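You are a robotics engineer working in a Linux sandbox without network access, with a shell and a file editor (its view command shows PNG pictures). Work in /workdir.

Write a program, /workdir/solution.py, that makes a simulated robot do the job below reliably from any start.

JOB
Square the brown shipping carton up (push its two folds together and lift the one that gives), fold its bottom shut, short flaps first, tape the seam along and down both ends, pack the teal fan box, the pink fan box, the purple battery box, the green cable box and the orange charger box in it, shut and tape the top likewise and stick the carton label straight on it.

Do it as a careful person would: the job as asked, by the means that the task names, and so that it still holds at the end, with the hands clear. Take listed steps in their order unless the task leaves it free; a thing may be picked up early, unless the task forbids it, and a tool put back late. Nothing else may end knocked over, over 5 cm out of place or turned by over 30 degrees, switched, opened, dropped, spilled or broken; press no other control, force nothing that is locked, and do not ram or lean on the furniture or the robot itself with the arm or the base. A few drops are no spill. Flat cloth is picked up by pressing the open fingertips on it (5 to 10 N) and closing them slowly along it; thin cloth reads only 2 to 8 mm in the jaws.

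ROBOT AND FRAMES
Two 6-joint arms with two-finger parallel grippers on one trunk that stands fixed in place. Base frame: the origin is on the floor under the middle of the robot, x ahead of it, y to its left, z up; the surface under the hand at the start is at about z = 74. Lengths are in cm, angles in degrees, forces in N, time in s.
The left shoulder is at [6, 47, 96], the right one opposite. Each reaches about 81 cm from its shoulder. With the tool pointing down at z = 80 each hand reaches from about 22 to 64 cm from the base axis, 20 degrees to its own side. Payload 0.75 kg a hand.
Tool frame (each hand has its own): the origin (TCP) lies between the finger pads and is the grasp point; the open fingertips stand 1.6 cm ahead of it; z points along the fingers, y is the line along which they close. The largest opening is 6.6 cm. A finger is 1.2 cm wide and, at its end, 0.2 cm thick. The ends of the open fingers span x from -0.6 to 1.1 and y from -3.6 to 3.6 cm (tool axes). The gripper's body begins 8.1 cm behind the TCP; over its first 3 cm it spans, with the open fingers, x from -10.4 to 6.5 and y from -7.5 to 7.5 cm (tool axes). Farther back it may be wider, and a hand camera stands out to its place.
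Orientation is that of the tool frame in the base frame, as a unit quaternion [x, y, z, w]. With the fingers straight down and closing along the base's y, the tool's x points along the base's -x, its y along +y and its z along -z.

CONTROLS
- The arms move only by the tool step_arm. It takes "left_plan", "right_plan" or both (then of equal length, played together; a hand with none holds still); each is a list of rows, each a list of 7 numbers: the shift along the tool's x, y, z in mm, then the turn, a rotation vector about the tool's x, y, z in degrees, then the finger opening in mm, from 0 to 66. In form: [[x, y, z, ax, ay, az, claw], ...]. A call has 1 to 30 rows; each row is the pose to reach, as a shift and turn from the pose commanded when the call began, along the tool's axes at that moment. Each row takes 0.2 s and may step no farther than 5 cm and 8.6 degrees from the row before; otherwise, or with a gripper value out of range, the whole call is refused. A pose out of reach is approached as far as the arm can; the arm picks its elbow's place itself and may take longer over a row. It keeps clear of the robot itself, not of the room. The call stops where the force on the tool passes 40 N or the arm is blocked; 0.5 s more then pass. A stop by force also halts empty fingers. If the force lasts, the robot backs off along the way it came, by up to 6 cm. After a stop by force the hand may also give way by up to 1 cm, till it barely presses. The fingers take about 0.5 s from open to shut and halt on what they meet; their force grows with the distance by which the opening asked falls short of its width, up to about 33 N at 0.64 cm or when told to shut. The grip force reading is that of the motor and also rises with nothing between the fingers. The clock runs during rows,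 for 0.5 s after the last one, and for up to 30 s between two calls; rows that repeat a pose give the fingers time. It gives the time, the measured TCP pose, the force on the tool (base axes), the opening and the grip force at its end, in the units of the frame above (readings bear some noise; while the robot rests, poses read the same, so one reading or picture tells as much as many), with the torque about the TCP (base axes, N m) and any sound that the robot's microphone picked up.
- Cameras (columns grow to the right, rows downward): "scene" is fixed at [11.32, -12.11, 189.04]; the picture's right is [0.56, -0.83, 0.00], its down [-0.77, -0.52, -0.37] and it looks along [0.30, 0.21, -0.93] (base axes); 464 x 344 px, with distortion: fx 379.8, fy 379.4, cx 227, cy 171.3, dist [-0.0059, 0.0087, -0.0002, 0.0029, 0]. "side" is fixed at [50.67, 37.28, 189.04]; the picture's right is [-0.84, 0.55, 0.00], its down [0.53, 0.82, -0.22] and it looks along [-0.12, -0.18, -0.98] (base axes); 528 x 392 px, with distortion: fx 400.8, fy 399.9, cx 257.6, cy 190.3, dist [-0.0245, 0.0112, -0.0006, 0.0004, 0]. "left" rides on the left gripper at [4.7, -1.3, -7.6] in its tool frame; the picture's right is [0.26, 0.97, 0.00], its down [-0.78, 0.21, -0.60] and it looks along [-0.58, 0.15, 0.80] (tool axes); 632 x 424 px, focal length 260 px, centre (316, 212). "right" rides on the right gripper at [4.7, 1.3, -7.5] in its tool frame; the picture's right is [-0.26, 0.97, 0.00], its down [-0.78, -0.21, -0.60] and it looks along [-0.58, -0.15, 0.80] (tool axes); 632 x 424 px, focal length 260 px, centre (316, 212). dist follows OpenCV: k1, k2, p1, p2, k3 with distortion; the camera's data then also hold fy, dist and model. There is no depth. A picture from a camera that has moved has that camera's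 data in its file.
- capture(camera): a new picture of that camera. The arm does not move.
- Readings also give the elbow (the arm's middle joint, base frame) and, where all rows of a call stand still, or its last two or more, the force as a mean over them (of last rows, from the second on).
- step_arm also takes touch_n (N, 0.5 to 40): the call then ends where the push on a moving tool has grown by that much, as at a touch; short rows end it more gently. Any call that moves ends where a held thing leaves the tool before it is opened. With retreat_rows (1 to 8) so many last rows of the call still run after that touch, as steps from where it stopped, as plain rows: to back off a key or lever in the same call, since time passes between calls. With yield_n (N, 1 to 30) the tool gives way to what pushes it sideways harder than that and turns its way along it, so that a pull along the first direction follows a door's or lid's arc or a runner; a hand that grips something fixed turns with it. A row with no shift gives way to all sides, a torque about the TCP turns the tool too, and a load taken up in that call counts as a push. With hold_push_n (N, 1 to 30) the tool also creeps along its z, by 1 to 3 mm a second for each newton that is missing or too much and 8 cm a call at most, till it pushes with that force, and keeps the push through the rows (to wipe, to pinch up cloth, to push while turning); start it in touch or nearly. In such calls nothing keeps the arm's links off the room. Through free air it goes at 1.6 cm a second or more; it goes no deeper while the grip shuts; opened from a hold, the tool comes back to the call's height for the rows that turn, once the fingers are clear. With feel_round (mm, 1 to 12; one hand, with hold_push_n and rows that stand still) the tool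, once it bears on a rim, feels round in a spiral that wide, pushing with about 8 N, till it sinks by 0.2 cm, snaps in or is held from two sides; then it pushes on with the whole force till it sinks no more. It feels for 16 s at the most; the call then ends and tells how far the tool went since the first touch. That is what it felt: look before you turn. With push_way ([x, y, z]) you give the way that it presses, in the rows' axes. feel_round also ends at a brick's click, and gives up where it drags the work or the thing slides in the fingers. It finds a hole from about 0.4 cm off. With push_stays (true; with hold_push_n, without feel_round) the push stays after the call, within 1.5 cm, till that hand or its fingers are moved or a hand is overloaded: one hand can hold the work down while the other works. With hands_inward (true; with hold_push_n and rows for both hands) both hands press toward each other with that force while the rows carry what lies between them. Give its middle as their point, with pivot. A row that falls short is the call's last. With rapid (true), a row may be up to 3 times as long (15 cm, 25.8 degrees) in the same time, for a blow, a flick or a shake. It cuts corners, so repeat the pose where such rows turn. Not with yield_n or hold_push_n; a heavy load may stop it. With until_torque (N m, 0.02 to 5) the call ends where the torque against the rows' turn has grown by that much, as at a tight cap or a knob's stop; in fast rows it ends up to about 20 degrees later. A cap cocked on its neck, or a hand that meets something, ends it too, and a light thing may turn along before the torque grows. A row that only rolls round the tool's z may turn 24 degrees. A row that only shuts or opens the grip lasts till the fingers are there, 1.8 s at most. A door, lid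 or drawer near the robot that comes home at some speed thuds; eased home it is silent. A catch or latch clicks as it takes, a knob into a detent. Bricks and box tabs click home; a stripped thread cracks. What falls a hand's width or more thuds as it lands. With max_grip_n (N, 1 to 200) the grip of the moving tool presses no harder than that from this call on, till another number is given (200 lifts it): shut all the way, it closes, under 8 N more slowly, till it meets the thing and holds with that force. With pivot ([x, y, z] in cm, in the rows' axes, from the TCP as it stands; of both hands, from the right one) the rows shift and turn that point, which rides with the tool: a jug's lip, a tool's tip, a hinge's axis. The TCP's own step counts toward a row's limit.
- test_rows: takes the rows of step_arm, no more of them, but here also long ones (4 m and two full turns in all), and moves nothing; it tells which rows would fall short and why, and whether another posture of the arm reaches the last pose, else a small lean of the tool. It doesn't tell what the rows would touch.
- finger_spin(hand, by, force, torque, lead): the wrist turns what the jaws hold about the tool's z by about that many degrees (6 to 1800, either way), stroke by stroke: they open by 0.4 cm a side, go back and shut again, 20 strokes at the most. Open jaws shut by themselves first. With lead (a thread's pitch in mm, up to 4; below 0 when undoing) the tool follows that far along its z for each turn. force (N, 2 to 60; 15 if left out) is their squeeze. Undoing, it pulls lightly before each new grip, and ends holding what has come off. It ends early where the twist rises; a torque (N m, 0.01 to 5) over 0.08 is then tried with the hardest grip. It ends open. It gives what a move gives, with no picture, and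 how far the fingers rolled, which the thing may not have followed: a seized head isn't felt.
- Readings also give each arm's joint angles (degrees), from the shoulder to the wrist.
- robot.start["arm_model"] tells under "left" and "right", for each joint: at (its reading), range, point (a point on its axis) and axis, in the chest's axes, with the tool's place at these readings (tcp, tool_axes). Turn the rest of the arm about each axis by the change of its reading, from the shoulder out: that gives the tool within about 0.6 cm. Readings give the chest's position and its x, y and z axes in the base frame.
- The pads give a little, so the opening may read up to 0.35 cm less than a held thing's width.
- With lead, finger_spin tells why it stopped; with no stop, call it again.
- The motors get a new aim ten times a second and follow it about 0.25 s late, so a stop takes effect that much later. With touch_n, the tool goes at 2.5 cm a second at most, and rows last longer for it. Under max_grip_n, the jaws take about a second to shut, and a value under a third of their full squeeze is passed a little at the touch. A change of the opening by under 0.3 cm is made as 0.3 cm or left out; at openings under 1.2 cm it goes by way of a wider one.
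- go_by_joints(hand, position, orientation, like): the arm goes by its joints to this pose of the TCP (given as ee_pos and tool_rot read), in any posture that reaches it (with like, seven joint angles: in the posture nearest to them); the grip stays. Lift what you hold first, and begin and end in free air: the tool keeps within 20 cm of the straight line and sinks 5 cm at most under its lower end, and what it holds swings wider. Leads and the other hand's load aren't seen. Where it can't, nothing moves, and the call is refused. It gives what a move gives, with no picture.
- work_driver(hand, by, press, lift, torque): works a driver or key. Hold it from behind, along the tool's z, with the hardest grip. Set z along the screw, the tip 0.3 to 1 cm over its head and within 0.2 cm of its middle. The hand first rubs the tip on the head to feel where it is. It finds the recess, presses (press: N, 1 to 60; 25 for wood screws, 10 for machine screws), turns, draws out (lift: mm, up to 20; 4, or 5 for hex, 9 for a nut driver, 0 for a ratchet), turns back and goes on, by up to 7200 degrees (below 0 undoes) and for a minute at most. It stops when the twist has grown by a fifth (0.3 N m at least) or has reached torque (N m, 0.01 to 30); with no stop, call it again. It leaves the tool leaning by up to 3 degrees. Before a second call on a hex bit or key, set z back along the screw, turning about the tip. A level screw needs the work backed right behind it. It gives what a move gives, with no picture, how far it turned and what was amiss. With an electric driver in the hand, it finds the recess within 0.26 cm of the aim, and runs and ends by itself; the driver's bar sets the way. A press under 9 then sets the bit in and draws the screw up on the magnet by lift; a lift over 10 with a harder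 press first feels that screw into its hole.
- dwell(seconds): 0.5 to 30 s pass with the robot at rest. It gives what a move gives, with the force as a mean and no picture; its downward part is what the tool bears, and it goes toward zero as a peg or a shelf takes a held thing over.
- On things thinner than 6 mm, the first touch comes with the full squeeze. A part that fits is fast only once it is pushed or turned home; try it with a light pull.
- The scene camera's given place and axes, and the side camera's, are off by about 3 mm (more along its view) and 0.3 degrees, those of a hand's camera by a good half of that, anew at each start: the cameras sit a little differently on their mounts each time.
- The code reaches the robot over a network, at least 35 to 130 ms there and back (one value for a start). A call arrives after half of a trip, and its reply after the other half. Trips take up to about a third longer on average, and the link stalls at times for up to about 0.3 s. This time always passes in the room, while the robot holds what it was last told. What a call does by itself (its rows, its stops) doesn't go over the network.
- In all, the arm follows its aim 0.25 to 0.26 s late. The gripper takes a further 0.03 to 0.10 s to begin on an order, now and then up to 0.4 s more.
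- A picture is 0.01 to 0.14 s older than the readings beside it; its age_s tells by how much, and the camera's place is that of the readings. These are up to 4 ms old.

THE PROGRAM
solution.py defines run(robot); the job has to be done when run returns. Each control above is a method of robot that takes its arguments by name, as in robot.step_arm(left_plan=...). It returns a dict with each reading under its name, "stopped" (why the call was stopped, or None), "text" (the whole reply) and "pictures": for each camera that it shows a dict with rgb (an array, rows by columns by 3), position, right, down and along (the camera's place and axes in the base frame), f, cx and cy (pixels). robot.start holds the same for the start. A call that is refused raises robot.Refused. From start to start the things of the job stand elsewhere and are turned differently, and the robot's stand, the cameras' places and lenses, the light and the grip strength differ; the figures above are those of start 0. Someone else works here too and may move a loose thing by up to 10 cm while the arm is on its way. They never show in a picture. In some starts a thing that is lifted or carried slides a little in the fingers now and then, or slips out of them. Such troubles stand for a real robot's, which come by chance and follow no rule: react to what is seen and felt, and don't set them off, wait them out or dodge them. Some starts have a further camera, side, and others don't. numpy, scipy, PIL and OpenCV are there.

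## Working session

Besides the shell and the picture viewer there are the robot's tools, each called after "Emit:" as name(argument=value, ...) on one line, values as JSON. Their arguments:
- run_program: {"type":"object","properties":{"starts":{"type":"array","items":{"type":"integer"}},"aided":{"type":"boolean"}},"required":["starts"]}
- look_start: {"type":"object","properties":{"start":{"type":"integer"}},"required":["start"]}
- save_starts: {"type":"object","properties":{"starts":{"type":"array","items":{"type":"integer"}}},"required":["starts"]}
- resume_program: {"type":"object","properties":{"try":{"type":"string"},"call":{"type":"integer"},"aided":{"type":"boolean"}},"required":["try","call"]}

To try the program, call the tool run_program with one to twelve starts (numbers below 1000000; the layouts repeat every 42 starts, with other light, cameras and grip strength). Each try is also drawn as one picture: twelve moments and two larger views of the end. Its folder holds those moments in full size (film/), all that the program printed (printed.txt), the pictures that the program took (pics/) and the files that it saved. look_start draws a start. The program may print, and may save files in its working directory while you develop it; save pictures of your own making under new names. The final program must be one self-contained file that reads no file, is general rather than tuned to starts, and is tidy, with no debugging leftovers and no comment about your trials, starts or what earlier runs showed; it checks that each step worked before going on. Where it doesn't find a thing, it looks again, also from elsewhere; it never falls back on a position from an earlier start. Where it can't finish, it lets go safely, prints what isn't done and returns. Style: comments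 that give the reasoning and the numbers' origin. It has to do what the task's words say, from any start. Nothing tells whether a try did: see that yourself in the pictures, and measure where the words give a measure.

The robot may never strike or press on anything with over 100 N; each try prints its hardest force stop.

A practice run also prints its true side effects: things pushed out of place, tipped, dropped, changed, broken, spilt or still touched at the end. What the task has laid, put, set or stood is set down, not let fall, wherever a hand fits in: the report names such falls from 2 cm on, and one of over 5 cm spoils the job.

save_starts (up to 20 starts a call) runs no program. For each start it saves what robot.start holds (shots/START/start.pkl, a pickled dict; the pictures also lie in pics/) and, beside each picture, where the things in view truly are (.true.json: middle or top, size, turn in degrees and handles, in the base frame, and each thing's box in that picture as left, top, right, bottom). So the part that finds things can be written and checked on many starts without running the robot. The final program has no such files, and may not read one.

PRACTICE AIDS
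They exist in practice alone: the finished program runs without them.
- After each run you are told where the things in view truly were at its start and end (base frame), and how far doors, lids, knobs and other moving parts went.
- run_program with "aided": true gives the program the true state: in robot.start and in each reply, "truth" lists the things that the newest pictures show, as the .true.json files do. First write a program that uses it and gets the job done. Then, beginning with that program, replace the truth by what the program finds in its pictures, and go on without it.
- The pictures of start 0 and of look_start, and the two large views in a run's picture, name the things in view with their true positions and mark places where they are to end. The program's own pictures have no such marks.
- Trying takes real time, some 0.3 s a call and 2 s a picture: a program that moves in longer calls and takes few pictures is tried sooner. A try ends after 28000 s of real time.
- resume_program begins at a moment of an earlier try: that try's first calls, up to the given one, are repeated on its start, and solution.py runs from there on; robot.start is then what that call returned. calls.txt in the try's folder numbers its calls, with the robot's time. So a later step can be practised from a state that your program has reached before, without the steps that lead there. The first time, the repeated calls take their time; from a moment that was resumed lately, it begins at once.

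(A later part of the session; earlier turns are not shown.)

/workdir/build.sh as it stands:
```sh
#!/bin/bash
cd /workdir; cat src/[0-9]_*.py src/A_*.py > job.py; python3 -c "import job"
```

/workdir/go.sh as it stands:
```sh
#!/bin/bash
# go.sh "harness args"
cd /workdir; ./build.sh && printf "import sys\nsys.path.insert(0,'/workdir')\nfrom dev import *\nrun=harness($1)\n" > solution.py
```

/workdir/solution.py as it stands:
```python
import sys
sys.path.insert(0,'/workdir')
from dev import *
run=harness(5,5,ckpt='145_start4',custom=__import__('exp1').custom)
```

```bash
cd /workdir; cat src/4_bench.py src/7_tape.py
```

```text
# ---------------------------------------------------------------------------------------------
# The bench: what stands where
# ---------------------------------------------------------------------------------------------

def looking(target, axes, distance):
    """Has the target in the half of the hand camera's picture that the fingers leave free."""
    return Way(target, axes, OPEN, at=vec(4.7, 0, -7.6) + distance * vec(-sin(17), 0, cos(17)))


class Bench:
    """Finds the things and keeps their places."""

    def __init__(self, robot):
        self.arms = Arms(robot)
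        self.eyes = Eyes(robot, self.arms)
        self.left, self.right = self.both = self.arms.both
        self.move = self.arms.move
        self.carton = self.angle = self.spot = self.gun = self.label = None
        self.twist = 0.0
        self.boxes = {}
        self.seen = None, []
        self.taping = None  # while the tape gun is out of its place: the height of the seam
        self.folded = False  # whether the long flaps that are up have been down once

    def lookout(self, arm, back=0):
        """High and to the side of the carton, looking at it and hiding little from the fixed cameras."""
        return looking(vec(37, 4, 80), pointing(-70 * arm.side, 62), 47 + back)

    def withdraw(self, *arms):
        away = [arm for arm in arms if np.abs(arm.aim - arm.joints(self.lookout(arm))).max() > 0.1]
        if away:
            self.move({arm: self.lookout(arm) for arm in away}, step=4, turn=8, swing=True)

    def lift(self, arm):
        """Takes the hand straight up, until what it holds is over the carton's flaps."""
        way = replace(arm.way, push=0 * Z)
        heights = np.linspace(0, max(TABLE + OVER_FLAPS + 3 - (way.tcp + way.axes @ TIP)[2], 0), 5)
        self.move({arm: [arm.reaching(way.shifted(height * Z)) for height in heights[1:]]}, step=2.5)

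    def views(self, *arms):
        """From the fixed cameras and these hands; the last ones again if no arm has moved since."""
        if self.seen[0] != (self.arms.calls, arms):
            self.seen = (self.arms.calls, arms), self.eyes.room() + [self.eyes.hand(arm) for arm in arms]
        return list(self.seen[1])

    def sweep(self, arm):
        """Views of this arm's side of the table from above, for what the fixed cameras miss."""
        for x, y in ((31, 38), (48, 34), (44, 16), (27, 20)):
            self.move({arm: looking(vec(x, y * arm.side, TABLE), DOWN, 42)}, step=4, turn=8, swing=True)
            yield self.eyes.hand(arm)

    def seek(self, thing, arm, views, allowed=lambda points: True):
        """The thing's place, if need be after looking from elsewhere."""
        place = thing.search(views, allowed)
        if place is None:
            views = list(self.sweep(arm))
            place = thing.search(views + self.eyes.room(), allowed)
            self.withdraw(arm)
        if place is None:
            raise Trouble(f"the {thing.name} is nowhere to be seen")
        return place

    def seek_box(self, colour, views):
        """The orange box is nearly the colour of the carton and of the leaflet's drawings; it is not sought there."""
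        def allowed(points):
            beside = (np.abs(self.carton.local(points)[..., :2]) > self.footprint).any(-1)
            return (beside & (points[..., 1] > 8) & ((points[..., 0] < self.far) | (points[..., 1] > 28))
                    if colour == "orange" else points[..., 1] > -15)
        return self.seek(BOXES[colour], self.left, views, allowed)

    def seek_gun(self, views):
        return self.seek(GUN, self.right, views, lambda points: points[..., 1] < 5)

    def seek_label(self, views):
        return self.seek(LABEL, self.right, views, lambda points: points[..., 1] < -18)

    def survey(self):
        """Calibrates the arms, lines the fixed cameras up with them on the flat carton, and finds all things."""
        self.arms.zero(*self.both)
        self.eyes.calibrate()
        self.withdraw(*self.both)
        views = self.views(*self.both)
        rough = self.seek(FLAT_CARTON, self.right, views)
        self.carton, self.footprint = FLAT_CARTON.refine(views[-2:], rough) or rough, (15, 22)
        self.eyes.line_up(views, CARD, placed(self.carton, *FLAT_CARTON.parts))
        self.move({arm: looking(vec(41, 38 * arm.side, TABLE), DOWN, 45) for arm in self.both},
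                  step=4, turn=8, swing=True)
        views += [self.eyes.hand(arm) for arm in self.both]
        self.measure_table(views)
        self.gun, self.label = self.seek_gun(views), self.seek_label(views)
        self.boxes = {colour: self.seek_box(colour, views) for colour in BOXES}
        self.withdraw(*self.both)

    def measure_table(self, views):
        """The table's near edge, the wall 5 cm beyond its left end, and the leaflet's foot behind the carton."""
        grid = table_grid(0)
        green = np.max([view.sample(view.mask("table"), grid) for view in views[-2:]], axis=0)
        self.near = grid[np.argmax(green.mean(1) > 0.1), 0, 0]
        self.wall = grid[0, green.mean(0) > 0.1, 1].max(initial=55) + 5
        steepest = min(views[:len(self.eyes.fixed)], key=lambda view: view.axes[2, 2])
        paper = cv2.blur(steepest.sample(steepest.mask("white"), grid), (9, 3)) > 0.6
        paper &= (grid[..., 0] > 45) & (np.abs(grid[..., 1] - 5) < 20)
        self.far = grid[paper, 0].min(initial=76)

    def gap(self, points):
        """How far each point is from the loose things and the leaflet."""
        blocks = [*gun_blocks(self.gun), feeder_block(self.label),
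                  *(Block(place, SIZES[colour]) for colour, place in self.boxes.items())]
        return np.min([self.far - points[..., 0], *(b.gap(points) for b in blocks)], axis=0)

    def roomiest(self, places, points, margin, cost):
        """The cost and the cheapest of these places, where the points keep their margin or come nearest to it."""
        turns = {yaw: points @ rot(Z, yaw).T for yaw in {place.yaw for place in places}}
        lack = np.maximum(margin - self.gap(np.array([turns[p.yaw] + (p.x, p.y, TABLE) for p in places])), 0).max(1)
        costs = 20 * lack + [cost(place) for place in places]
        return costs.min(), places[costs.argmin()]

    def find_carton(self, thing, *arms, spread=(3, 3, 10)):
        """Looks, also with these hands, where the carton was left, then as far around as someone may have moved it."""
        self.withdraw(*arms)
        for attempt in range(3):
            views = self.views(*arms)
            place = thing.refine(views, self.carton, spread)
            if place is None or place.distance(self.carton) > 3:
                place = thing.refine(views, thing.refine(views, self.carton, (12, 12, 30)) or self.carton, spread)
            if place:
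                self.carton = replace(place, yaw=self.carton.yaw + wrap(place.yaw - self.carton.yaw, 180))
                return views
            if arms:
                self.move({arm: self.lookout(arm, 3 + 3 * attempt) for arm in arms}, swing=True)
        raise Trouble("the carton does not look as it should by now")

    def approach(self, arm, thing, place, hover, seek):
        """Hovers over the thing until a look from there finds it right under the hand."""
        for attempt in range(5):
            self.move({arm: hover(place)}, step=4, swing=True)
            self.arms.settle(arm)
            found = thing.refine([self.eyes.hand(arm)], place)
            print('approach', thing.name, *(np.round(list(vars(p).values()), 2) for p in (place, found) if p))
            if found and found.distance(place) < 1.5:
                hover(found)
                return found
            if found is None:
                self.withdraw(arm)
            place = found or seek(self.views(arm))
        raise Trouble(f"the {thing.name} is not found from near by")


# ---------------------------------------------------------------------------------------------
# Taping
# ---------------------------------------------------------------------------------------------

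# In the gun's frame: where the handle is gripped, the roller's middle, and the centre of its 4.5 N.
HANDLE, ROLLER, GUN_CENTRE = vec(-8.5, -1.8, 2.9), vec(14.1, -5.0, 3.4), vec(2.5, 0.2, 2.9)
ROLLER_RADIUS, NOSE, TAPE = 1.1, 23.5, 4.8
IN_LINE = np.column_stack([Z, Y, -X])  # the gun's axes in the tool's, with the handle along the fingers
GUN_LOAD = 4.5, IN_LINE @ (GUN_CENTRE - HANDLE)


class Taper(Folder):

    def on_handle(self, raised=0.0, claw=0.0):
        """The hand on the gun's handle, which is raised about the nose; at 50 degrees they are in line."""
        frame = self.gun.axes @ rot(X, self.lean)
        return Way(self.gun(*HANDLE) + NOSE * frame @ vec(1 - cos(raised), 0, sin(raised)),
                   frame @ pointing(0, np.interp(raised, (10, 50), (90, 50))), claw, at=TCP)

    def hanging(self, height):
        return Way(self.gun(*HANDLE + (*self.plumb, NOSE + height)), self.gun.axes @ DOWN, 0, at=TCP)

    def dragging(self, raised):
        """On the way from in line to hanging, at the height at which the nose still bears on the table."""
        way = self.on_handle(50).toward(self.hanging(0), (raised - 50) / 40)
        return way.shifted(Z * (TABLE + 0.2 + NOSE * sin(raised) + HANDLE[2] * cos(raised) - way.point[2]))

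    def choose_lift(self, top):
        """Leans the hand away from the carton, and has the gun come to hang where it meets nothing on the way.

        Should it slip out there, it topples toward the robot; from 48 cm out it stays off the base plate.
        """
        blocks = Block(self.carton, (2 * WIDE, 2 * LONG, top)), feeder_block(self.label), *BASE

        def cost(plumb):
            self.plumb = plumb
            if self.right.solve(self.hanging(8), spare=3) is None:
                return np.inf
            ways = [self.dragging(raised) for raised in range(58, 91, 8)]
            body = np.vstack([way.tcp + (np.vstack(GUN_PARTS[1:]) - HANDLE) @ (way.axes @ IN_LINE).T for way in ways])
            return 20 * max(2 - min(b.gap(body).min() for b in blocks), 0) + np.hypot(ways[-1].point[0] - 48, 2 * plumb[1])

        for self.lean in range(0, 21, 4):
            way = self.on_handle()
            if clearance(way.tcp, way.axes, blocks[:1]) > 0.7:
                break
        self.plumb = min(itertools.product(range(-8, 21, 2), range(-10, 5)), key=cost)

    def take_gun(self, top):
        """Takes the gun so that it points along the fingers; held crosswise it would twist out of them.

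        With its nose left on the table, it turns between the pads as the handle is raised. The pads
        hold so little twist that the nose must stay down until the gun hangs nearly plumb.
        """
        right = self.right

        def hover(gun):
            self.gun = gun
            self.choose_lift(top)
            return self.on_handle(claw=5.6).backed(11)

        for _ in range(3):
            self.approach(right, GUN, self.gun, hover, self.seek_gun)
            self.move({right: self.on_handle(claw=5.6)}, step=1.5)
            self.arms.grip(0, right)
            if self.holds_gun():
                self.taping = top
                self.move({right: [self.on_handle(a) for a in range(4, 53, 4)]}, step=2, turn=5)
                right.load = GUN_LOAD
                self.move({right: [*map(self.dragging, (58, 66, 74, 82)), self.hanging(4)]}, step=1.5, turn=4)
                return
            self.arms.grip(5.6, right)
            self.move({right: hover(self.gun)})
        raise Trouble("the tape gun's handle cannot be gripped")

    def put_gun(self):
        right = self.right
        self.move({right: self.hanging(5)}, swing=True)
        self.move({right: [self.dragging(60).shifted(6 * Z), self.on_handle(50).shifted(Z)]}, step=1.5, turn=4, touching=True)
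        right.load = None
        self.move({right: [self.on_handle(a) for a in range(50, 13, -4)]}, step=2, turn=5, touching=True)
        if right.opening > 2.55:  # held by the handle's sides, it has come down on edge and is laid over onto its plate
            self.move({right: replace(self.on_handle(9), axes=self.gun.axes @ rot(X, -55) @ DOWN)}, turn=4, touching=True)
        else:
            self.move({right: self.on_handle(6)}, step=2, touching=True)
            self.arms.touch(right, self.on_handle().shifted(-0.6 * Z), 10, step=0.25)
        self.arms.grip(5.6, right)
        self.move({right: right.way.backed(12)})

    def find_tumbled_gun(self, top):
        """Its red parts' pose, first guessed from the points in space that nearly all views show red."""
        views = [*self.sweep(self.right), *self.eyes.room()]
        grid = np.vstack([table_grid(height)[:, :66] for height in range(2, 24, 2)])
        votes = sum(view.sample(view.votes(GUN.paint), grid) for view in views)
        red = grid[votes > max(votes.max() - 1.5, 1.5)]
        if len(red) < 10:
            raise Trouble("the tape gun is nowhere to be seen")
        for view in views:
            view.overlook("brown", *placed(self.carton, standing((2 * WIDE + 2, 2 * LONG + 2, top + 1))))
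        along = np.linalg.svd(red - red.mean(0), full_matrices=False)[2][0]
        guesses = ((*red.mean(0) - 2 * way, heading(way), -60 * way[2], roll)
                   for way in (along, -along) for roll in range(0, 360, 90))
        fits = (fit(views, GUN_PAINT, tumbled_gun, guess, (3, 3, 3, 20, 20, 30)) for guess in guesses)
        return max(fits, key=lambda numbers: cover(views, GUN_PAINT, tumbled_gun(*numbers)))

    def fetch_gun(self, top):
        """Takes it from above however it lies; with the hand turned to suit the side that is up, it then hangs as usual."""
        right, numbers = self.right, self.find_tumbled_gun(top)
        middle, (yaw, pitch, roll) = tumbled_gun(*numbers)[0].mean(0), numbers[3:]
        level, flip = rot(Z, yaw), 180 * (cos(roll - 45) < 0)
        blocks = Block(self.carton, (2 * WIDE, 2 * LONG, top)), feeder_block(self.label)

        def station(along, skew, lean, dip):
            return Way(middle + level @ rot(Y, pitch) @ X * along, level @ rot(X, lean) @ pointing(flip + skew, dip), 5.6, at=TCP)

        def lifting(way, skew):
            """The pads hold the gun up to 22 degrees off plumb, so the hand leans as much while the nose lifts off."""
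            hanging = Way(vec(*(middle + level @ X * 3)[:2], TABLE + NOSE + 10),
                          level @ rot(Y, -22) @ pointing(flip + skew, 90), way.claw, at=TCP)
            return [right.reaching(way.toward(hanging, share)) for share in (0.25, 0.5, 0.75, 1)]

        def cost(grip):
            way = station(*grip)
            angles = [right.solve(station, spare=2) for station in (way, way.backed(3), way.backed(6), *lifting(way, grip[1]))]
            if any(q is None for q in angles) or np.abs(np.diff(angles, axis=0)).max() > 60:
                return np.inf
            tips = way.tcp + np.array([finger(-1), finger(1)]) @ way.axes.T
            room = min(clearance(way.tcp, way.axes, blocks), *(b.gap(tips).min() for b in blocks))
            own = min(clearance(way.tcp, way.axes, BASE), *(b.gap(tips).min() - 1.5 for b in BASE))
            return (20 * max(1 - room, 0) + 200 * max(1 - own, 0) + 100 * (grip[0] > 0)
                    + np.abs(grip - vec(0, 0, wrap(roll, 90) / 2, 90)) @ (2, 1, 0.5, 0.5))

        choice = min(itertools.product((-0.5, 3, 5), (-20, 0, 20, 180), range(-30, 31, 15), (65, 90, 115)), key=cost)
        print('tumbled', np.round([*middle, yaw, pitch, roll], 1), choice)
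        grip = station(*choice)
        self.move({right: lifting(grip, choice[1])[-1]}, swing=True)
        self.move({right: [*lifting(grip.backed(6), choice[1])[-2::-1], grip.backed(6)]})
        self.arms.touch(right, grip, 10, step=1)
        self.arms.grip(0, right)
        if not self.holds_gun():
            raise Trouble("the fingers missed the tape gun")
        if choice[0] > 0:  # held so near the roll, the handle cannot swing in under the palm; it is only dragged clear
            clear = right.reaching(grip.shifted(unit(self.gun(8, 0, grip.point[2] - TABLE) - grip.point) * 10))
            self.move({right: clear}, step=1.5, touching=True)
            self.arms.touch(right, clear.shifted(Z * (TABLE + 2.5 - clear.point[2])), 8, step=0.5)
            return
        right.load = GUN_LOAD
        self.move({right: lifting(replace(grip, claw=0), choice[1])}, step=1.5, touching=True)
        self.move({right: self.hanging(8)}, swing=True)
        self.put_gun()

    def holds_gun(self):
        """The handle is 2.2 by 2.9 cm."""
        return self.right.way.claw == 0 and 1.8 < self.right.opening < 3.6

    def gun_is_back(self):
        self.lift(self.right)
        self.move({self.right: self.right.reaching(looking(self.gun(-3, 0, 3), DOWN, 36))}, step=4, swing=True)
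        place = GUN.refine([self.eyes.hand(self.right)], self.gun)
        print('back', place and (self.gun.local(place()), place.yaw - self.gun.yaw))
        return place and place.distance(self.gun) < 2.5 and abs(wrap(place.yaw - self.gun.yaw)) < 10

    def return_gun(self):
        """Lays it back where it was taken from, also if it has slipped out on the way."""
        right = self.right
        for _ in range(8):
            try:
                if right.load and self.holds_gun():  # up and off the carton first
                    roller = right.here(self.rolling(0, 0, 0).at).point
                    if roller[1] > self.carton.y - LONG - 8:
                        self.move({right: replace(right.way.shifted(vec(0, -2, 4)), push=0 * Z)})
                    self.move({right: self.rolling(-23, max(roller[2] - TABLE, 12), 70)})
                    self.put_gun()
                elif self.taping:
                    self.arms.grip(5.6, right)
                right.load = None
                if not self.taping or self.gun_is_back():
                    self.taping = None
                    return
                self.fetch_gun(self.taping)
            except Trouble as trouble:
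                print(f"While putting the tape gun back, {trouble}.")
                self.arms.push_again()
        raise Trouble("the tape gun cannot be put back")

    def rolling(self, y, height, dip, along=0.0, down=0.0):
        """The gun's roller over the seam, its handle toward the right and raised by `dip`.

        Pressed down, the arm carries it sideways by a millimetre for each newton.
        """
        twist = rot(Y, self.twist)
        return Way(self.carton(-0.1 * down, y, height), self.carton.axes @ pointing(90, dip, 90) @ twist.T, 0,
                   self.carton.axes @ vec(0, along, -down), twist @ IN_LINE @ (ROLLER - HANDLE))

    def aim_gun(self, top, start, taped):
        """Hovers over the seam and finds how far the gun is twisted between the pads.

        The tape only takes within 1.3 cm of the seam, which is 3 degrees of twist. The left hand looks
        along the seam, or at the first strip's end, and sees the tape at the gun's nose.
        """
        right, (across, ahead, _), self.twist = self.right, self.carton.axes.T, 0.0
        self.move({right: self.rolling(-20, max(top + 5, 18), 50)}, swing=True)
        for _ in range(4):
            self.move({right: self.rolling(start - 1, top + ROLLER_RADIUS + 3, 45)})
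            self.arms.settle(right)
            view, roller = self.eyes.hand(self.left), right.here(right.way.at).point
            nose, clear = view.band(view.tan, line(roller + ahead, 2 * Z), across, TAPE)
            if taped:
                seam, plain = view.band(view.tan, line(self.carton(0, LONG, top - 1), -2 * Z), across, TAPE)
            else:
                seam, plain = view.band(view.shade, line(self.carton(0, 5, top), 6 * ahead), across, 0.3)
            print('aim', np.round([nose, clear, seam, plain], 2), right.force)
            if clear < 0.15:
                raise Trouble("the tape gun sits askew in the hand")
            off = nose - (seam if plain > 0.1 and abs(seam) < 2 else 0)
            self.twist -= np.degrees(off / NOSE)
            if abs(off) < 0.7:
                return

    def lay_strip(self, top, start):
        """Rolls tape from `start` along the seam, over its right end and down the wall, and cuts it.

        The gun rocks in the jaws: on the top its roller trails by 2.5 cm, on the wall it hangs 2.7 cm low.
        """
        right, high, out = self.right, top + ROLLER_RADIUS, -LONG - ROLLER_RADIUS

        def roll(*stations, **how):
            self.move({right: [self.rolling(*station) for station in stations]}, **how)
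            return right.here(right.way.at).point[2] - right.way.point[2]

        roll((start, high + 2, 45))
        self.arms.heard.clear()
        roll((start, high + 0.5, 45), (start - 2, high - 0.8, 45, 0, 8), (start - 4, high - 0.8, 45, -2, 8), step=0.8)
        if "rip" not in " ".join(self.arms.heard):  # no tape comes off the roll
            roll((start - 4, high + 3, 45))
            return
        roll((-5, high - 0.8, 45, -3, 8), (out - 0.5, high - 0.8, 36, -1, 8), step=1)
        for past in (2.6, 3.6, 4.6):  # until the roller is not held up by the top any more
            roll((out - past, high + 0.4, 31, -2, 1), step=0.6)
            held = roll((out - past + 0.5, top - 0.7, 30, 0, 1), step=0.8, hold=1)
            print('corner', past, held, right.force)
            if held < 0.7:
                break
        roll((out + 0.4, top - 0.7, 30, 6, 2), (out + 0.4, top - 1.3, 30, 6, 3), step=0.8)
        low = max(top - 5.5, 7)  # where the nose still clears the table
        roll((out + 0.4, low, 30, 6, 3), step=1)
        roll((out - 0.6, low - 0.3, 48, 4, 3), (out - 2.2, low - 0.5, 65, 3, 2), step=1.5, turn=4)
        roll((out - 4, low - 0.5, 65, 0, 1), (out - 9, low - 0.5, 65), step=1.5)
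        print('strip', self.arms.heard)

    def see_tape(self, top):
        """Looks at the seam's right half and tells how far from its middle on it is taped without a gap."""
        view = self.find_carton(carton(top), self.right)[-1]
        way = np.arange(0, LONG + 6, 0.2)
        tan = view.sample(view.tan, np.array([[self.carton(x, -min(s, LONG), top - max(s - LONG, 0)) for s in way]
                                              for x in (-4, -1, 0, 1, 4)]))
        bare = (np.median(tan[1:4], axis=0) - tan[::4].min(0) < 0.1) & (np.abs(way - LONG) > 1)
        print('taped', way[bare].min(initial=way[-1]), np.round((np.median(tan[1:4], axis=0) - tan[::4].min(0))[::4] * 100).astype(int))
        return way[bare].min(initial=way[-1])

    def hold_down(self, top):
        """The left fingertips astride the seam's left end, so that the tape does not drag the carton."""
        astride = self.tip((OPEN / 2, LONG - 1.6, top), -90, 38, claw=OPEN)
        self.move({self.left: astride.shifted(4 * Z)}, swing=True)
        self.move({self.left: [astride, replace(astride, push=-12 * Z)]}, step=1.2)

    def release(self):
        if self.left.way.push.any():
            free = self.left.way.shifted(3 * Z, push=0 * Z)
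            self.move({self.left: [free, free.backed(6)]})

    def tape_right_end(self, top, second):
        """The left hand holds the flaps down, and does not let go of them while they are not taped."""
        start = 8 if second else 3
        for _ in range(5):
            taped = self.see_tape(top)
            if taped > LONG + 5:
                self.release()
                self.folded = False
                return
            if second or taped > 4:
                self.release()
                self.hold_down(top)
            elif not self.left.way.push.any():
                self.shut(top)
                self.find_carton(carton(top), self.right)
            try:
                self.take_gun(top)
                self.aim_gun(top, start, second)
                self.lay_strip(top, start)
            except Trouble as trouble:
                print(f"While taping, {trouble}.")
                self.arms.push_again()
            self.return_gun()
        raise Trouble("the tape does not take")
```

```bash
cd /workdir; cat dev.py exp1.py; cat lg.sh al.sh
```

```text
"""development harness: logging, checkpoints, peeks"""
import sys,pickle,glob,os,time,traceback,inspect
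sys.path.insert(0,'/workdir')
import job
from job import *
from PIL import Image,ImageDraw
np.set_printoptions(precision=1,suppress=True,linewidth=200)
import builtins
def print(*a,**k):
    with open('log.txt','a') as fh: builtins.print(*a,file=fh,**k)
job.print=print
class Proxy:
    def __init__(s,robot,n=0): s._r=robot; s.n=n; s.start=robot.start; s.last=robot.start; s.truth=robot.start.get('truth',[]); s.Refused=robot.Refused; s.clock=0; s.pics=[]
    def __getattr__(s,k):
        if k.startswith('_'): raise AttributeError(k)
        fn=getattr(s._r,k)
        def call(**kw):
            r=fn(**kw); s.n+=1; s.kw=kw; s.truth=r.get('truth',s.truth); s.clock=r.get('clock',s.clock)
            if k!='capture':
                s.last=r
                odd={a[:40]:str(b)[:60] for a,b in r.items() if any(w in a for w in('reach','stopped in','heard','left the','slid'))}
                if odd: print('   !',s.n,odd,*([[(f(r[h+'_ee_pos']),f(r[h+'_ft_force'],0)) for h in ('left','right')]] if set(odd)!={'heard'} else []))
            return r
        return call
    def __getstate__(s): return {'n':s.n}
def f(v,n=1): return ' '.join(f'{x:.{n}f}' for x in v)
def state(truth,names=()):
    out=[]
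    for t in truth:
        n=t['name'].replace('brown shipping carton','').strip()
        if 'now' in t:
            if abs(t['now'])>0.5 and not ('wall' in n and abs(t['now']-90)<3) and not ('bottom' in n and abs(t['now']-90)<1): out.append(''.join(w[0] for w in n.split())+f"{t['now']:.0f}")
        elif n=='': out.append(f"C[{f(t['centre'])}]{t['yaw']:.0f}/{t['tilt']}")
        elif 'gun' in n and 'gun' in names and 'handles' in t:
            c=np.array(t['centre']); d=c-np.array(t['handles'][0]); h=rot(Z,t['yaw'])@X
            phi=-np.degrees(np.arctan2(d[2],d@h))+10.95; cs,sn=cos(phi),sin(phi)
            out.append(f"gun[{f(c)}]{t['yaw']:.0f}/{t.get('tilt')} roller[{f(c+14.1*(h*cs-Z*sn)-5*(h*sn+Z*cs))}]{phi:.0f}")
        elif any(w in n for w in names): out.append(f"{n.split()[0]}[{f(t.get('centre',t.get('top')))}]{t['yaw']:.0f}/{t.get('tilt')}")
    return ' '.join(sorted(out))
def harness(first=0,last=99,ckpt=None,peek=(),log=(),cams=None,names=(),custom=None,pre=None,size=30,every=lambda w:True,follow=False,skip=(),retry=True):
    def run(robot):
        P=Proxy(robot)
        if ckpt:
            J=pickle.load(open(glob.glob(f'/workdir/runs/{ckpt}*/ck{first}.pkl')[0],'rb')); P.n=J.arms.robot.n
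            J.arms.robot=J.eyes.robot=P
            off=max(np.linalg.norm(a.reading[0]-robot.start[a.name+'_ee_pos']) for a in J.both)
            print('resumed, hands off by',round(off,2),state(P.truth))
            for a in J.both: a.way=Way(**vars(a.way)); a.adrift=False
            J.taping=None
            J.arms.take(robot.start); J.wall=getattr(J,'wall',65)
            if off>0.4 and not any(a.way.push.any() for a in J.both): J.arms.zero(*J.both)
        else: J=Job(P)
        cur=[first]; shots=[]; move=Arms.move; grip=Arms.grip
        def note(arms,where):
            with open('all.txt','a') as fh: builtins.print(f'#{P.n} {where}',*[f"{a.name[0].upper()} p[{f(a.here(a.way.at).point)}] e[{f(a.here(a.way.at).point-a.way.point)}] P[{f(a.way.push,0)}] F[{f(a.force,0)}] o{a.opening:.2f} s[{f(a.sag)}]" for a in arms],file=fh)
            if cur[0] not in log and cur[0] not in peek or not every(where): return
            if cur[0] in peek:
                for c in cams or J.eyes.fixed:
                    v=View(P.capture(camera=c)['pictures'][c],1)
                    if c in J.eyes.fixed and J.carton:
                        px,d=v.project((list(arms)[-1].here().point if follow else J.carton(0,0,12))[None]); r=size*v.focal[0]/d[0]; u,w=px[0]
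                        im=Image.fromarray(v.rgb).crop((u-r,w-r*.8,u+r,w+r*.8)).resize((300,240),Image.BICUBIC)
                    else: im=Image.fromarray(v.rgb).resize((300,240))
                    ImageDraw.Draw(im).text((2,2),f'{P.n} {where}',fill=(255,255,0)); shots.append(im)
            print(f'#{P.n} {where}',*[f"{a.name[0].upper()} {'p['+f(a.here(a.way.at).point)+'] ' if a.load else ''}e[{f(a.here(a.way.at).point-a.way.point)}] F[{f(a.force,0)}] o{a.opening:.1f}" for a in arms],'|',state(P.truth,names))
        def caller():
            fr=inspect.stack()[2]; return f'{fr.function}:{fr.lineno}'
        def moved(self,paths,*a,**k):
            w=caller()
            try: move(self,paths,*a,**k)
            finally:
                if not w.startswith(('withdraw','settle')): note(list(paths),w)
        def gripped(self,claw,*arms,**k): w=caller(); grip(self,claw,*arms,**k); note(arms,w)
        Arms.move=moved; Arms.grip=gripped; J.move=J.arms.move
        hand,room=Eyes.hand,Eyes.room; views=[]
        def keep(v): views.append((cur[0],P.n,{k:x for k,x in vars(v).items() if k not in('masks','sums','hsv')},P.truth))
        def hand2(self,arm): v=hand(self,arm); keep(v); return v
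        def room2(self): V=room(self); [keep(v) for v in V]; return V
        Eyes.hand,Eyes.room=hand2,room2
        def failed(e):
            W=Image.new('RGB',(1264,848))
            for j,c in enumerate(robot.start['pictures']): W.paste(Image.fromarray(P.capture(camera=c)['pictures'][c]['rgb']).resize((632,424)),(j%2*632,j//2*424))
            W.save(f'fail{P.n}.png')
            print('FAILED in',cur[0],'call',P.n,repr(e)[:90],state(P.truth,names),[f'{t.name}:{t.lineno}' for t in traceback.extract_tb(e.__traceback__)[1:] if t.name not in('moved','gripped')])
        try:
            if pre: pre(J)
            if custom: custom(J,P)
            for i,(name,step) in enumerate(J.steps()):
                if i<first or i>last or custom or i in skip: continue
                cur[0]=i; t=time.process_time()
                def watched():
                    try: step()
                    except (Trouble,robot.Refused) as e: failed(e); raise
                if not (J.attempt(name,watched) if retry else watched() or 1): print('GAVE UP'); break
                c=J.carton; print(f'== {i} {name}: call {P.n} t={P.clock:.0f} cpu={time.process_time()-t:.0f} carton {c.x:.1f} {c.y:.1f} {c.yaw:.0f} |',state(P.truth,names))
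                mv=J.move; J.move=None; pickle.dump(J,open(f'ck{i+1}.pkl','wb')); J.move=mv
        except Exception as e:
            failed(e)
        finally:
            Arms.move,Arms.grip,Eyes.hand,Eyes.room=move,grip,hand,room
            pickle.dump(views,open('views.pkl','wb'))
            for k in range(0,len(shots),24):
                S=shots[k:k+24]; W=Image.new('RGB',(300*min(6,len(S)),240*-(-len(S)//6)))
                for j,im in enumerate(S): W.paste(im,(j%6*300,j//6*240))
                W.save(f'peek{k//24}.png')
    return run
def load_views(run):
    out=[]
    for step,n,d,T in pickle.load(open(glob.glob(f'/workdir/runs/{run}*/views.pkl')[0],'rb')):
        v=View.__new__(View); v.__dict__.update(d,sums={},step=step,n=n,truth=T); out.append(v)
    return out
def quick_top(J):
    J.find_carton(OPEN_CARTON,*J.both); J.dip=3; J.choose_spot(38.5,5.4); J.stand_up(5.4,90); J.find_carton(OPEN_CARTON,*J.both)
    J.shut(10.4); J.first_strip(10.4)
from dev import *
def custom(J,P):
    R=J.right
    J.taping=None
    def tr(): 
        P.capture(camera='scene'); return state(P.truth,('gun',)).split('gun')[-1]
    drops=[lambda: [J.hanging(5), J.dragging(76).shifted(4*Z)], lambda: [J.hanging(3)], lambda:[J.hanging(5),J.hanging(5).toward(J.rolling(-20,24,50),0.3)],
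           lambda:[J.hanging(5),J.rolling(-23,8,65)], lambda:[J.hanging(6),J.rolling(-23,6,35)]]
    for k,d in enumerate(drops):
        J.take_gun(BOTTOM); print('home',f(vars(J.gun).values()))
        J.move({R:d()},swing=True); J.arms.grip(5,R); J.arms.wait(2); J.arms.grip(0,R)
        print('--- drop',k,P.n,tr())
        from PIL import Image
        Image.fromarray(P.capture(camera=J.eyes.fixed[-1])['pictures'][J.eyes.fixed[-1]]['rgb']).save(f'drop{k}.png')
        J.return_gun(); print('returned',P.n,tr())
#!/bin/bash
# lg.sh RUN [regex to drop]
for d in /workdir/runs/$1*; do echo "--- $d"; grep -v "'heard': '[rips, na]*'}\|as much as was asked\|^While [^l]\|${2:-^zzz}" $d/log.txt | sed 's/np.float64//g' | sed -E 's/([0-9]\.[0-9][0-9])[0-9]+/\1/g; s/ label\[[^ ]* [^ ]* [^ ]*//; s/ carton\[[^ ]* [^ ]* 81.5[^ ]*//; s/ cpu=[0-9]*//; s/^(== [0-9]+) [^:]*: call/\1/; s/ [blfr][bt]f-?[12]\b//g; s/the force on the tool passed its limit at/F/g; s/\(the readings are from[^)]*\)?//' | cut -c1-${W:-220}; done
#!/bin/bash
# al.sh RUN from to : moves between these calls, without the sag
awk -v a=$2 -v b=$3 '{n=substr($1,2)+0} n>=a&&n<=b' /workdir/runs/$1*/all.txt | sed -E 's/ s\[[^]]*\]//g; s/ P\[-?0 -?0 -?0\]//g; s/-0\.0/0/g; s/\b0\.0\b/0/g' | cut -c1-${W:-200}
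```

```bash
cd /workdir; nproc; ./go.sh "5,5,ckpt='145_start4',custom=__import__('exp1').custom"; (N=1 python3 dry.py > tmp/dry.out 2>&1 &)
```

```text
2
```

Emit:
resume_program(try="145_start4", call=140, aided=true)

```text
start 4: the program ran to its end; ended at 705 s after 280 calls; force stops 0; side effects: none; picture: runs/152_start4/film.png
truly, at the start (base frame, cm): brown shipping carton middle [34.0, 14.0, 74.2], turned -90.0 degrees; teal fan box middle [43.0, 33.5, 77.3], turned 0.0 degrees; brown shipping carton inside top [29.5, 14.0, 83.3], turned -90.0 degrees; pink fan box middle [48.8, 48.7, 77.3], turned 158.0 degrees; purple battery box middle [31.7, 55.0, 75.2], turned -158.0 degrees; green cable box middle [22.7, 35.8, 75.2], turned 164.0 degrees; orange charger box middle [22.9, 45.2, 75.7], turned -108.0 degrees; carton label middle [44.5, -39.0, 81.5], turned -90.0 degrees; brown shipping carton back wall middle [34.0, -4.0, 75.2], turned to 178.0 degrees (shut 90.0, open 0.0); brown shipping carton back top flap middle [43.6, -4.0, 75.2], turned to 0.0 degrees (shut 90.0, open 0.0); brown shipping carton right wall middle [34.0, -7.5, 74.5], turned to 2.0 degrees (shut 90.0, open 0.0); brown shipping carton back bottom flap middle [24.4, -4.0, 75.2], turned to 0.0 degrees (shut 90.0, open 0.0); brown shipping carton front top flap middle [43.6, 14.0, 74.2], turned to 0.0 degrees (shut 90.0, open 0.0); brown shipping carton left wall middle [34.0, 17.5, 74.9], turned to 2.0 degrees (shut 90.0, open 0.0); brown shipping carton front bottom flap middle [24.4, 14.0, 74.2], turned to 0.0 degrees (shut 90.0, open 0.0); brown shipping carton left top flap middle [43.2, 17.5, 74.9], turned to 0.0 degrees (shut 90.0, open 0.0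)
truly, at the end (base frame, cm): brown shipping carton middle [26.5, 6.6, 88.1], turned -77.0 degrees; teal fan box middle [43.0, 33.5, 77.3], turned 0.0 degrees; brown shipping carton inside top [35.4, 8.7, 92.6], turned -77.0 degrees; pink fan box middle [48.8, 48.7, 77.3], turned 158.0 degrees; purple battery box middle [31.7, 55.0, 75.2], turned -158.0 degrees; green cable box middle [22.7, 35.8, 75.2], turned 164.0 degrees; orange charger box middle [22.9, 45.2, 75.7], turned -108.0 degrees; carton label middle [44.5, -39.0, 81.5], turned -90.0 degrees; brown shipping carton left bottom flap middle [33.6, 16.8, 92.8], turned to 90.0 degrees (shut 90.0, open 0.0); brown shipping carton back bottom flap middle [39.8, 10.2, 93.2], turned to 90.2 degrees (shut 90.0, open 0.0); brown shipping carton right wall middle [38.3, -3.4, 88.1], turned to 91.3 degrees (shut 90.0, open 0.0); brown shipping carton front bottom flap middle [30.9, 7.6, 93.2], turned to 90.2 degrees (shut 90.0, open 0.0); brown shipping carton left wall middle [32.5, 21.2, 88.1], turned to 91.3 degrees (shut 90.0, open 0.0); brown shipping carton right bottom flap middle [37.1, 1.0, 92.8], turned to 90.0 degrees (shut 90.0, open 0.0); red tape gun middle [48.1, -11.8, 82.6], turned -75.0 degrees; brown shipping carton back wall middle [44.3, 11.2, 88.1], turned to 88.7 degrees (shut 90.0, open 0.0)
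truly, parts that move: brown shipping carton back wall turns from 90 (shut) to 0 (open) degrees: 178 at the start, 88.7 to 178 on the way, 88.7 at the end; brown shipping carton back top flap turns from 90 (shut) to 0 (open) degrees: 0 at the start, -0.4 to 0 on the way, -0.1 at the end; brown shipping carton right wall turns from 90 (shut) to 0 (open) degrees: 2 at the start, 2 to 91.3 on the way, 91.3 at the end; brown shipping carton back bottom flap turns from 90 (shut) to 0 (open) degrees: 0 at the start, 0 to 90.3 on the way, 90.2 at the end; brown shipping carton front top flap turns from 90 (shut) to 0 (open) degrees: 0 at the start, 0 to 0.2 on the way, 0.2 at the end; brown shipping carton left wall turns from 90 (shut) to 0 (open) degrees: 2 at the start, 2 to 91.3 on the way, 91.3 at the end; brown shipping carton front bottom flap turns from 90 (shut) to 0 (open) degrees: 0 at the start, 0 to 90.3 on the way, 90.2 at the end; brown shipping carton left top flap turns from 90 (shut) to 0 (open) degrees: 0 at the start, 0 to 0 on the way, 0 at the end
```

```bash
cd /workdir; grep -v "as much\|^approach" runs/152*/log.txt | cut -c1-230; cat tmp/dry.out | tail
```

```text
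resumed, hands off by 0.02 C[25.8 4.1 88.1]-86/90
home 35.8 -26.2 11.8
--- drop 0 150 [48.7 -25.1 88.1]-10/73 roller[44.5 -24.4 73.8]87
back (array([6.4, 0.1, 0. ]), np.float64(0.278691100333873))
tumbled [ 33.7 -28.3  77.2  11.6   1.7   2.8] (-0.5, 0, 0, 90)
back (array([1.3, 0.1, 0. ]), np.float64(-0.34295508746171777))
returned 191 C[25.8 4.1 88.1]-86/90
home 37.1 -25.7 11.3
--- drop 1 203 [48.9 -25.0 88.6]-81/90 roller[47.6 -16.8 76.1]104
back (array([ 4.5, -0.2,  0. ]), np.float64(0.5066657463151785))
tumbled [ 33.2 -28.5  77.3  11.4   1.8   3.3] (-0.5, 0, 0, 90)
back (array([ 0.9, -0.2,  0. ]), np.float64(0.47417094283866845))
returned 244 C[25.8 4.1 88.1]-86/90
home 38.0 -25.8 11.8
   ! 254 {'heard': 'thud'}
--- drop 2 256 C[25.9 4.7 88.1]-85/90
back None
tumbled [ 46.3 -16.7  89.2 148.5 -58.4 222. ] (-0.5, 0, 15, 90)
While putting the tape gun back, the fingers missed the tape gun.
back None
tumbled [ 46.4 -16.1  89.2 151.3 -58.9 217.1] (-0.5, 0, 15, 90)
While putting the tape gun back, the fingers missed the tape gun.
back None
tumbled [ 46.5 -16.4  89.1 148.1 -58.3 220.4] (-0.5, 0, 15, 90)
While putting the tape gun back, the fingers missed the tape gun.
back None
tumbled [ 46.2 -16.3  89.6 149.6 -60.  216.6] (-0.5, 0, 15, 90)
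While putting the tape gun back, the fingers missed the tape gun.
back None
tumbled [ 46.2 -15.6  89.5 153.2 -61.1 213.9] (-0.5, 0, 15, 90)
While putting the tape gun back, the fingers missed the tape gun.
back None
tumbled [ 46.8 -14.5  88.2 160.3 -62.4 208.6] (-0.5, 0, 0, 90)
While putting the tape gun back, the fingers missed the tape gun.
back None
tumbled [ 43.5 -12.6  96.8 -13.8  63.9  -9. ] (-0.5, 0, 0, 90)
While putting the tape gun back, the fingers missed the tape gun.
back None
tumbled [ 43.  -12.3  96.1 -12.2  59.3   2.3] (-0.5, 0, 0, 90)
While putting the tape gun back, the fingers missed the tape gun.
FAILED in 5 call 420 Trouble('the tape gun cannot be put back') C[26.5 6.6 88.1]-77/90 ['custom:15', 'return_gun:1667']
purple l open_up:1126 5 21:-0.1 29:-0.1 32:-0.1 3:0.1 27:0.4
purple l prise:1091 2 29:-0.1 32:-0.0
teal l prise:1090 1 0:-1.0
teal l prise:1108 7 0:-0.2 9:0.3 17:0.3 33:0.3 15:0.4 40:0.4 35:0.5
teal l open_up:1121 2 0:-0.7 1:-0.2
teal l open_up:1126 3 0:-0.5 1:0.1 17:0.4
wall l approach:90<pick:1868 2 0:-0.5 3:0.2
wall l pick:1872 3 30:-0.7 0:-0.4 3:0.3
wall l pick:1874 2 30:-1.2 0:-0.1
wall l lift:882<pack:100 2 30:-1.2 0:-0.1
```

View /workdir/runs/152_start4/fail420.png

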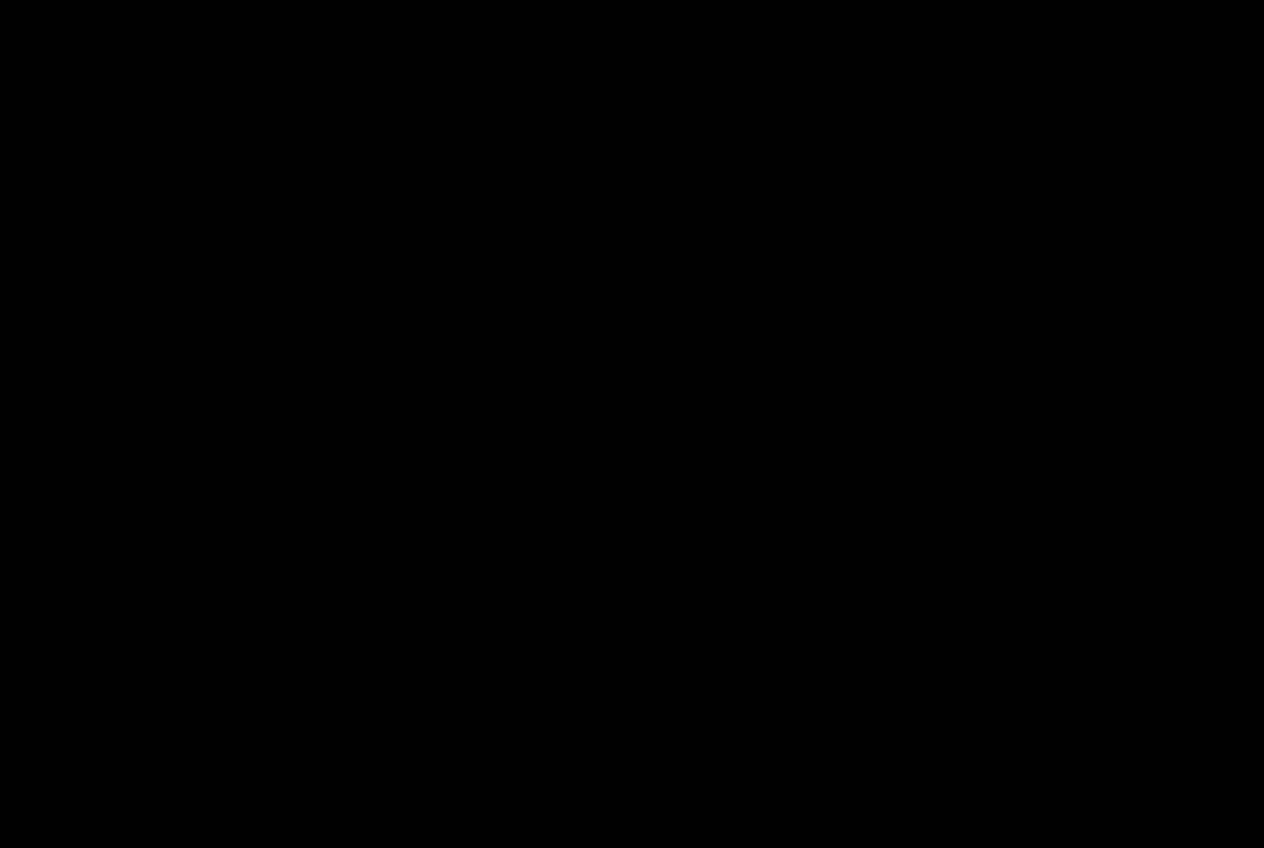

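```bash
cd /workdir; cat tmp/dry.out | cut -c1-200 | head -40; ./al.sh 152 256 285 | head -40
```

```text
base l pick:1872 1 4:-0.8
base l pick:1874 1 4:-1.6
base l lift:882<pack:100 1 4:-1.6
base-asked l pick:1874 2 4:-2.1 0:0.1
base-asked l pick:1872 1 4:-1.3
base-asked l lift:882<pack:100 1 4:-1.7
carton l withdraw:876<find_carton:87 42 6:-0.5 7:-0.5 11:-0.5 18:-0.5 27:-0.5 33:-0.5 21:-0.4
carton r withdraw:876<find_carton:87 42 21:-0.5 24:-0.5 33:-0.5 6:-0.4 7:-0.4 11:-0.4 18:-0.4
carton l approach:90<pick:1868 4 12:-0.4 5:0.1 16:0.2 28:0.3
green l prise:1090 1 13:-0.4
green l prise:1093 1 13:0.1
green l prise:1096 1 13:0.1
green l prise:1100 1 13:0.1
green l prise:1102 1 13:0.1
green l prise:1104 1 13:0.1
green l prise:1108 1 13:-0.6
green l open_up:1121 1 13:-0.6
green l open_up:1126 1 13:0.0
gun r prise:1090 1 0:0.1
gun-carton r take_gun:1553 1 30:0.1
gun-feeder r take_gun:1553 1 30:-0.7
gun-table r take_gun:1553 42 30:-0.6 0:-0.2 1:-0.2 2:-0.2 3:-0.2 4:-0.2 5:-0.2
orange l prise:1090 1 16:-0.3
orange l prise:1108 1 16:-0.6
orange l open_up:1121 1 16:-0.3
purple l prise:1108 8 32:-1.3 29:-0.6 3:-0.2 34:0.1 21:0.3 27:0.3 2:0.5
purple l open_up:1121 6 32:-1.2 29:-0.8 3:-0.2 21:-0.0 27:0.1 2:0.5
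purple l prise:1090 3 3:-0.4 29:-0.4 32:-0.4
purple l prise:1093 4 29:-0.1 32:-0.0 21:0.1 3:0.2
purple l prise:1096 4 29:-0.1 32:-0.0 21:0.1 3:0.2
purple l prise:1100 4 29:-0.1 32:-0.0 21:0.1 3:0.2
purple l prise:1102 4 29:-0.1 32:-0.0 21:0.1 3:0.2
purple l prise:1104 4 29:-0.1 32:-0.0 21:0.1 3:0.2
purple l prise:1107 4 29:-0.1 32:-0.0 3:0.3 21:0.4
purple l open_up:1126 5 21:-0.1 29:-0.1 32:-0.1 3:0.1 27:0.4
purple l prise:1091 2 29:-0.1 32:-0.0
teal l prise:1090 1 0:-1.0
teal l prise:1108 7 0:-0.2 9:0.3 17:0.3 33:0.3 15:0.4 40:0.4 35:0.5
teal l open_up:1121 2 0:-0.7 1:-0.2
teal l open_up:1126 3 0:-0.5 1:0.1 17:0.4
#256 custom:11 R p[46.9 -23.5 88.2] e[-0.1 0.6 0.6] F[-1 -0 -1] o0.00
#259 return_gun:1658 R p[47.0 -23.4 88.1] e[0 0.6 0.6] F[0 -0 -2] o5.56
#260 lift:882 R p[47.2 -24.1 87.7] e[0.2 -0.1 0.2] F[7 3 4] o5.56
#261 gun_is_back:1641 R p[35.3 -26.3 77.4] e[0.2 0.1 0.4] F[3 3 1] o6.56
#263 sweep:893 R p[31.1 -37.8 74.1] e[0.1 0.2 0.1] F[2 2 1] o6.56
#265 sweep:893 R p[47.9 -34.4 73.5] e[-0.1 -0.4 -0.5] F[-4 -1 -2] o6.56
#267 sweep:893 R p[43.5 -16.2 74.0] e[-0.5 -0.2 0] F[-3 -4 -3] o6.56
#269 sweep:893 R p[27.2 -19.6 74.2] e[0.2 0.4 0.2] F[2 3 2] o6.56
#273 fetch_gun:1619 R p[44.0 -15.9 107.4] e[0.3 -0.8 -0.1] F[-7 -5 -5] o5.56
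#274 fetch_gun:1620 R p[47.3 -14.9 94.7] e[0 0.6 0.1] F[-5 -5 -1] o5.56
#275 touch:339 R p[47.1 -15.6 92.4] e[0 0 0] F[-8 -6 -2] o5.56
#276 touch:339 R p[46.8 -15.4 91.0] e[0 0 0] F[7 6 1] o5.56
#277 touch:339 R p[46.5 -16.7 89.3] e[0.1 0.1 0.5] F[8 6 -1] o5.56
#278 fetch_gun:1622 R p[46.5 -16.7 89.2] e[0 0.1 0.4] F[4 4 -2] o0.00
#279 return_gun:1658 R p[46.4 -16.7 89.3] e[0 0.1 0.5] F[4 2 -1] o5.59
#280 lift:882 R p[46.3 -16.4 101.1] e[-0.2 0.4 0.4] F[6 6 0] o5.59
#281 gun_is_back:1641 R p[35.9 -25.7 77.6] e[0.8 0.6 0.6] F[3 2 0] o6.59
#283 sweep:893 R p[30.6 -37.8 73.9] e[-0.4 0.2 -0.1] F[3 2 1] o6.59
#285 sweep:893 R p[47.5 -34.2 73.6] e[-0.5 -0.2 -0.4] F[-4 -1 -1] o6.59
```

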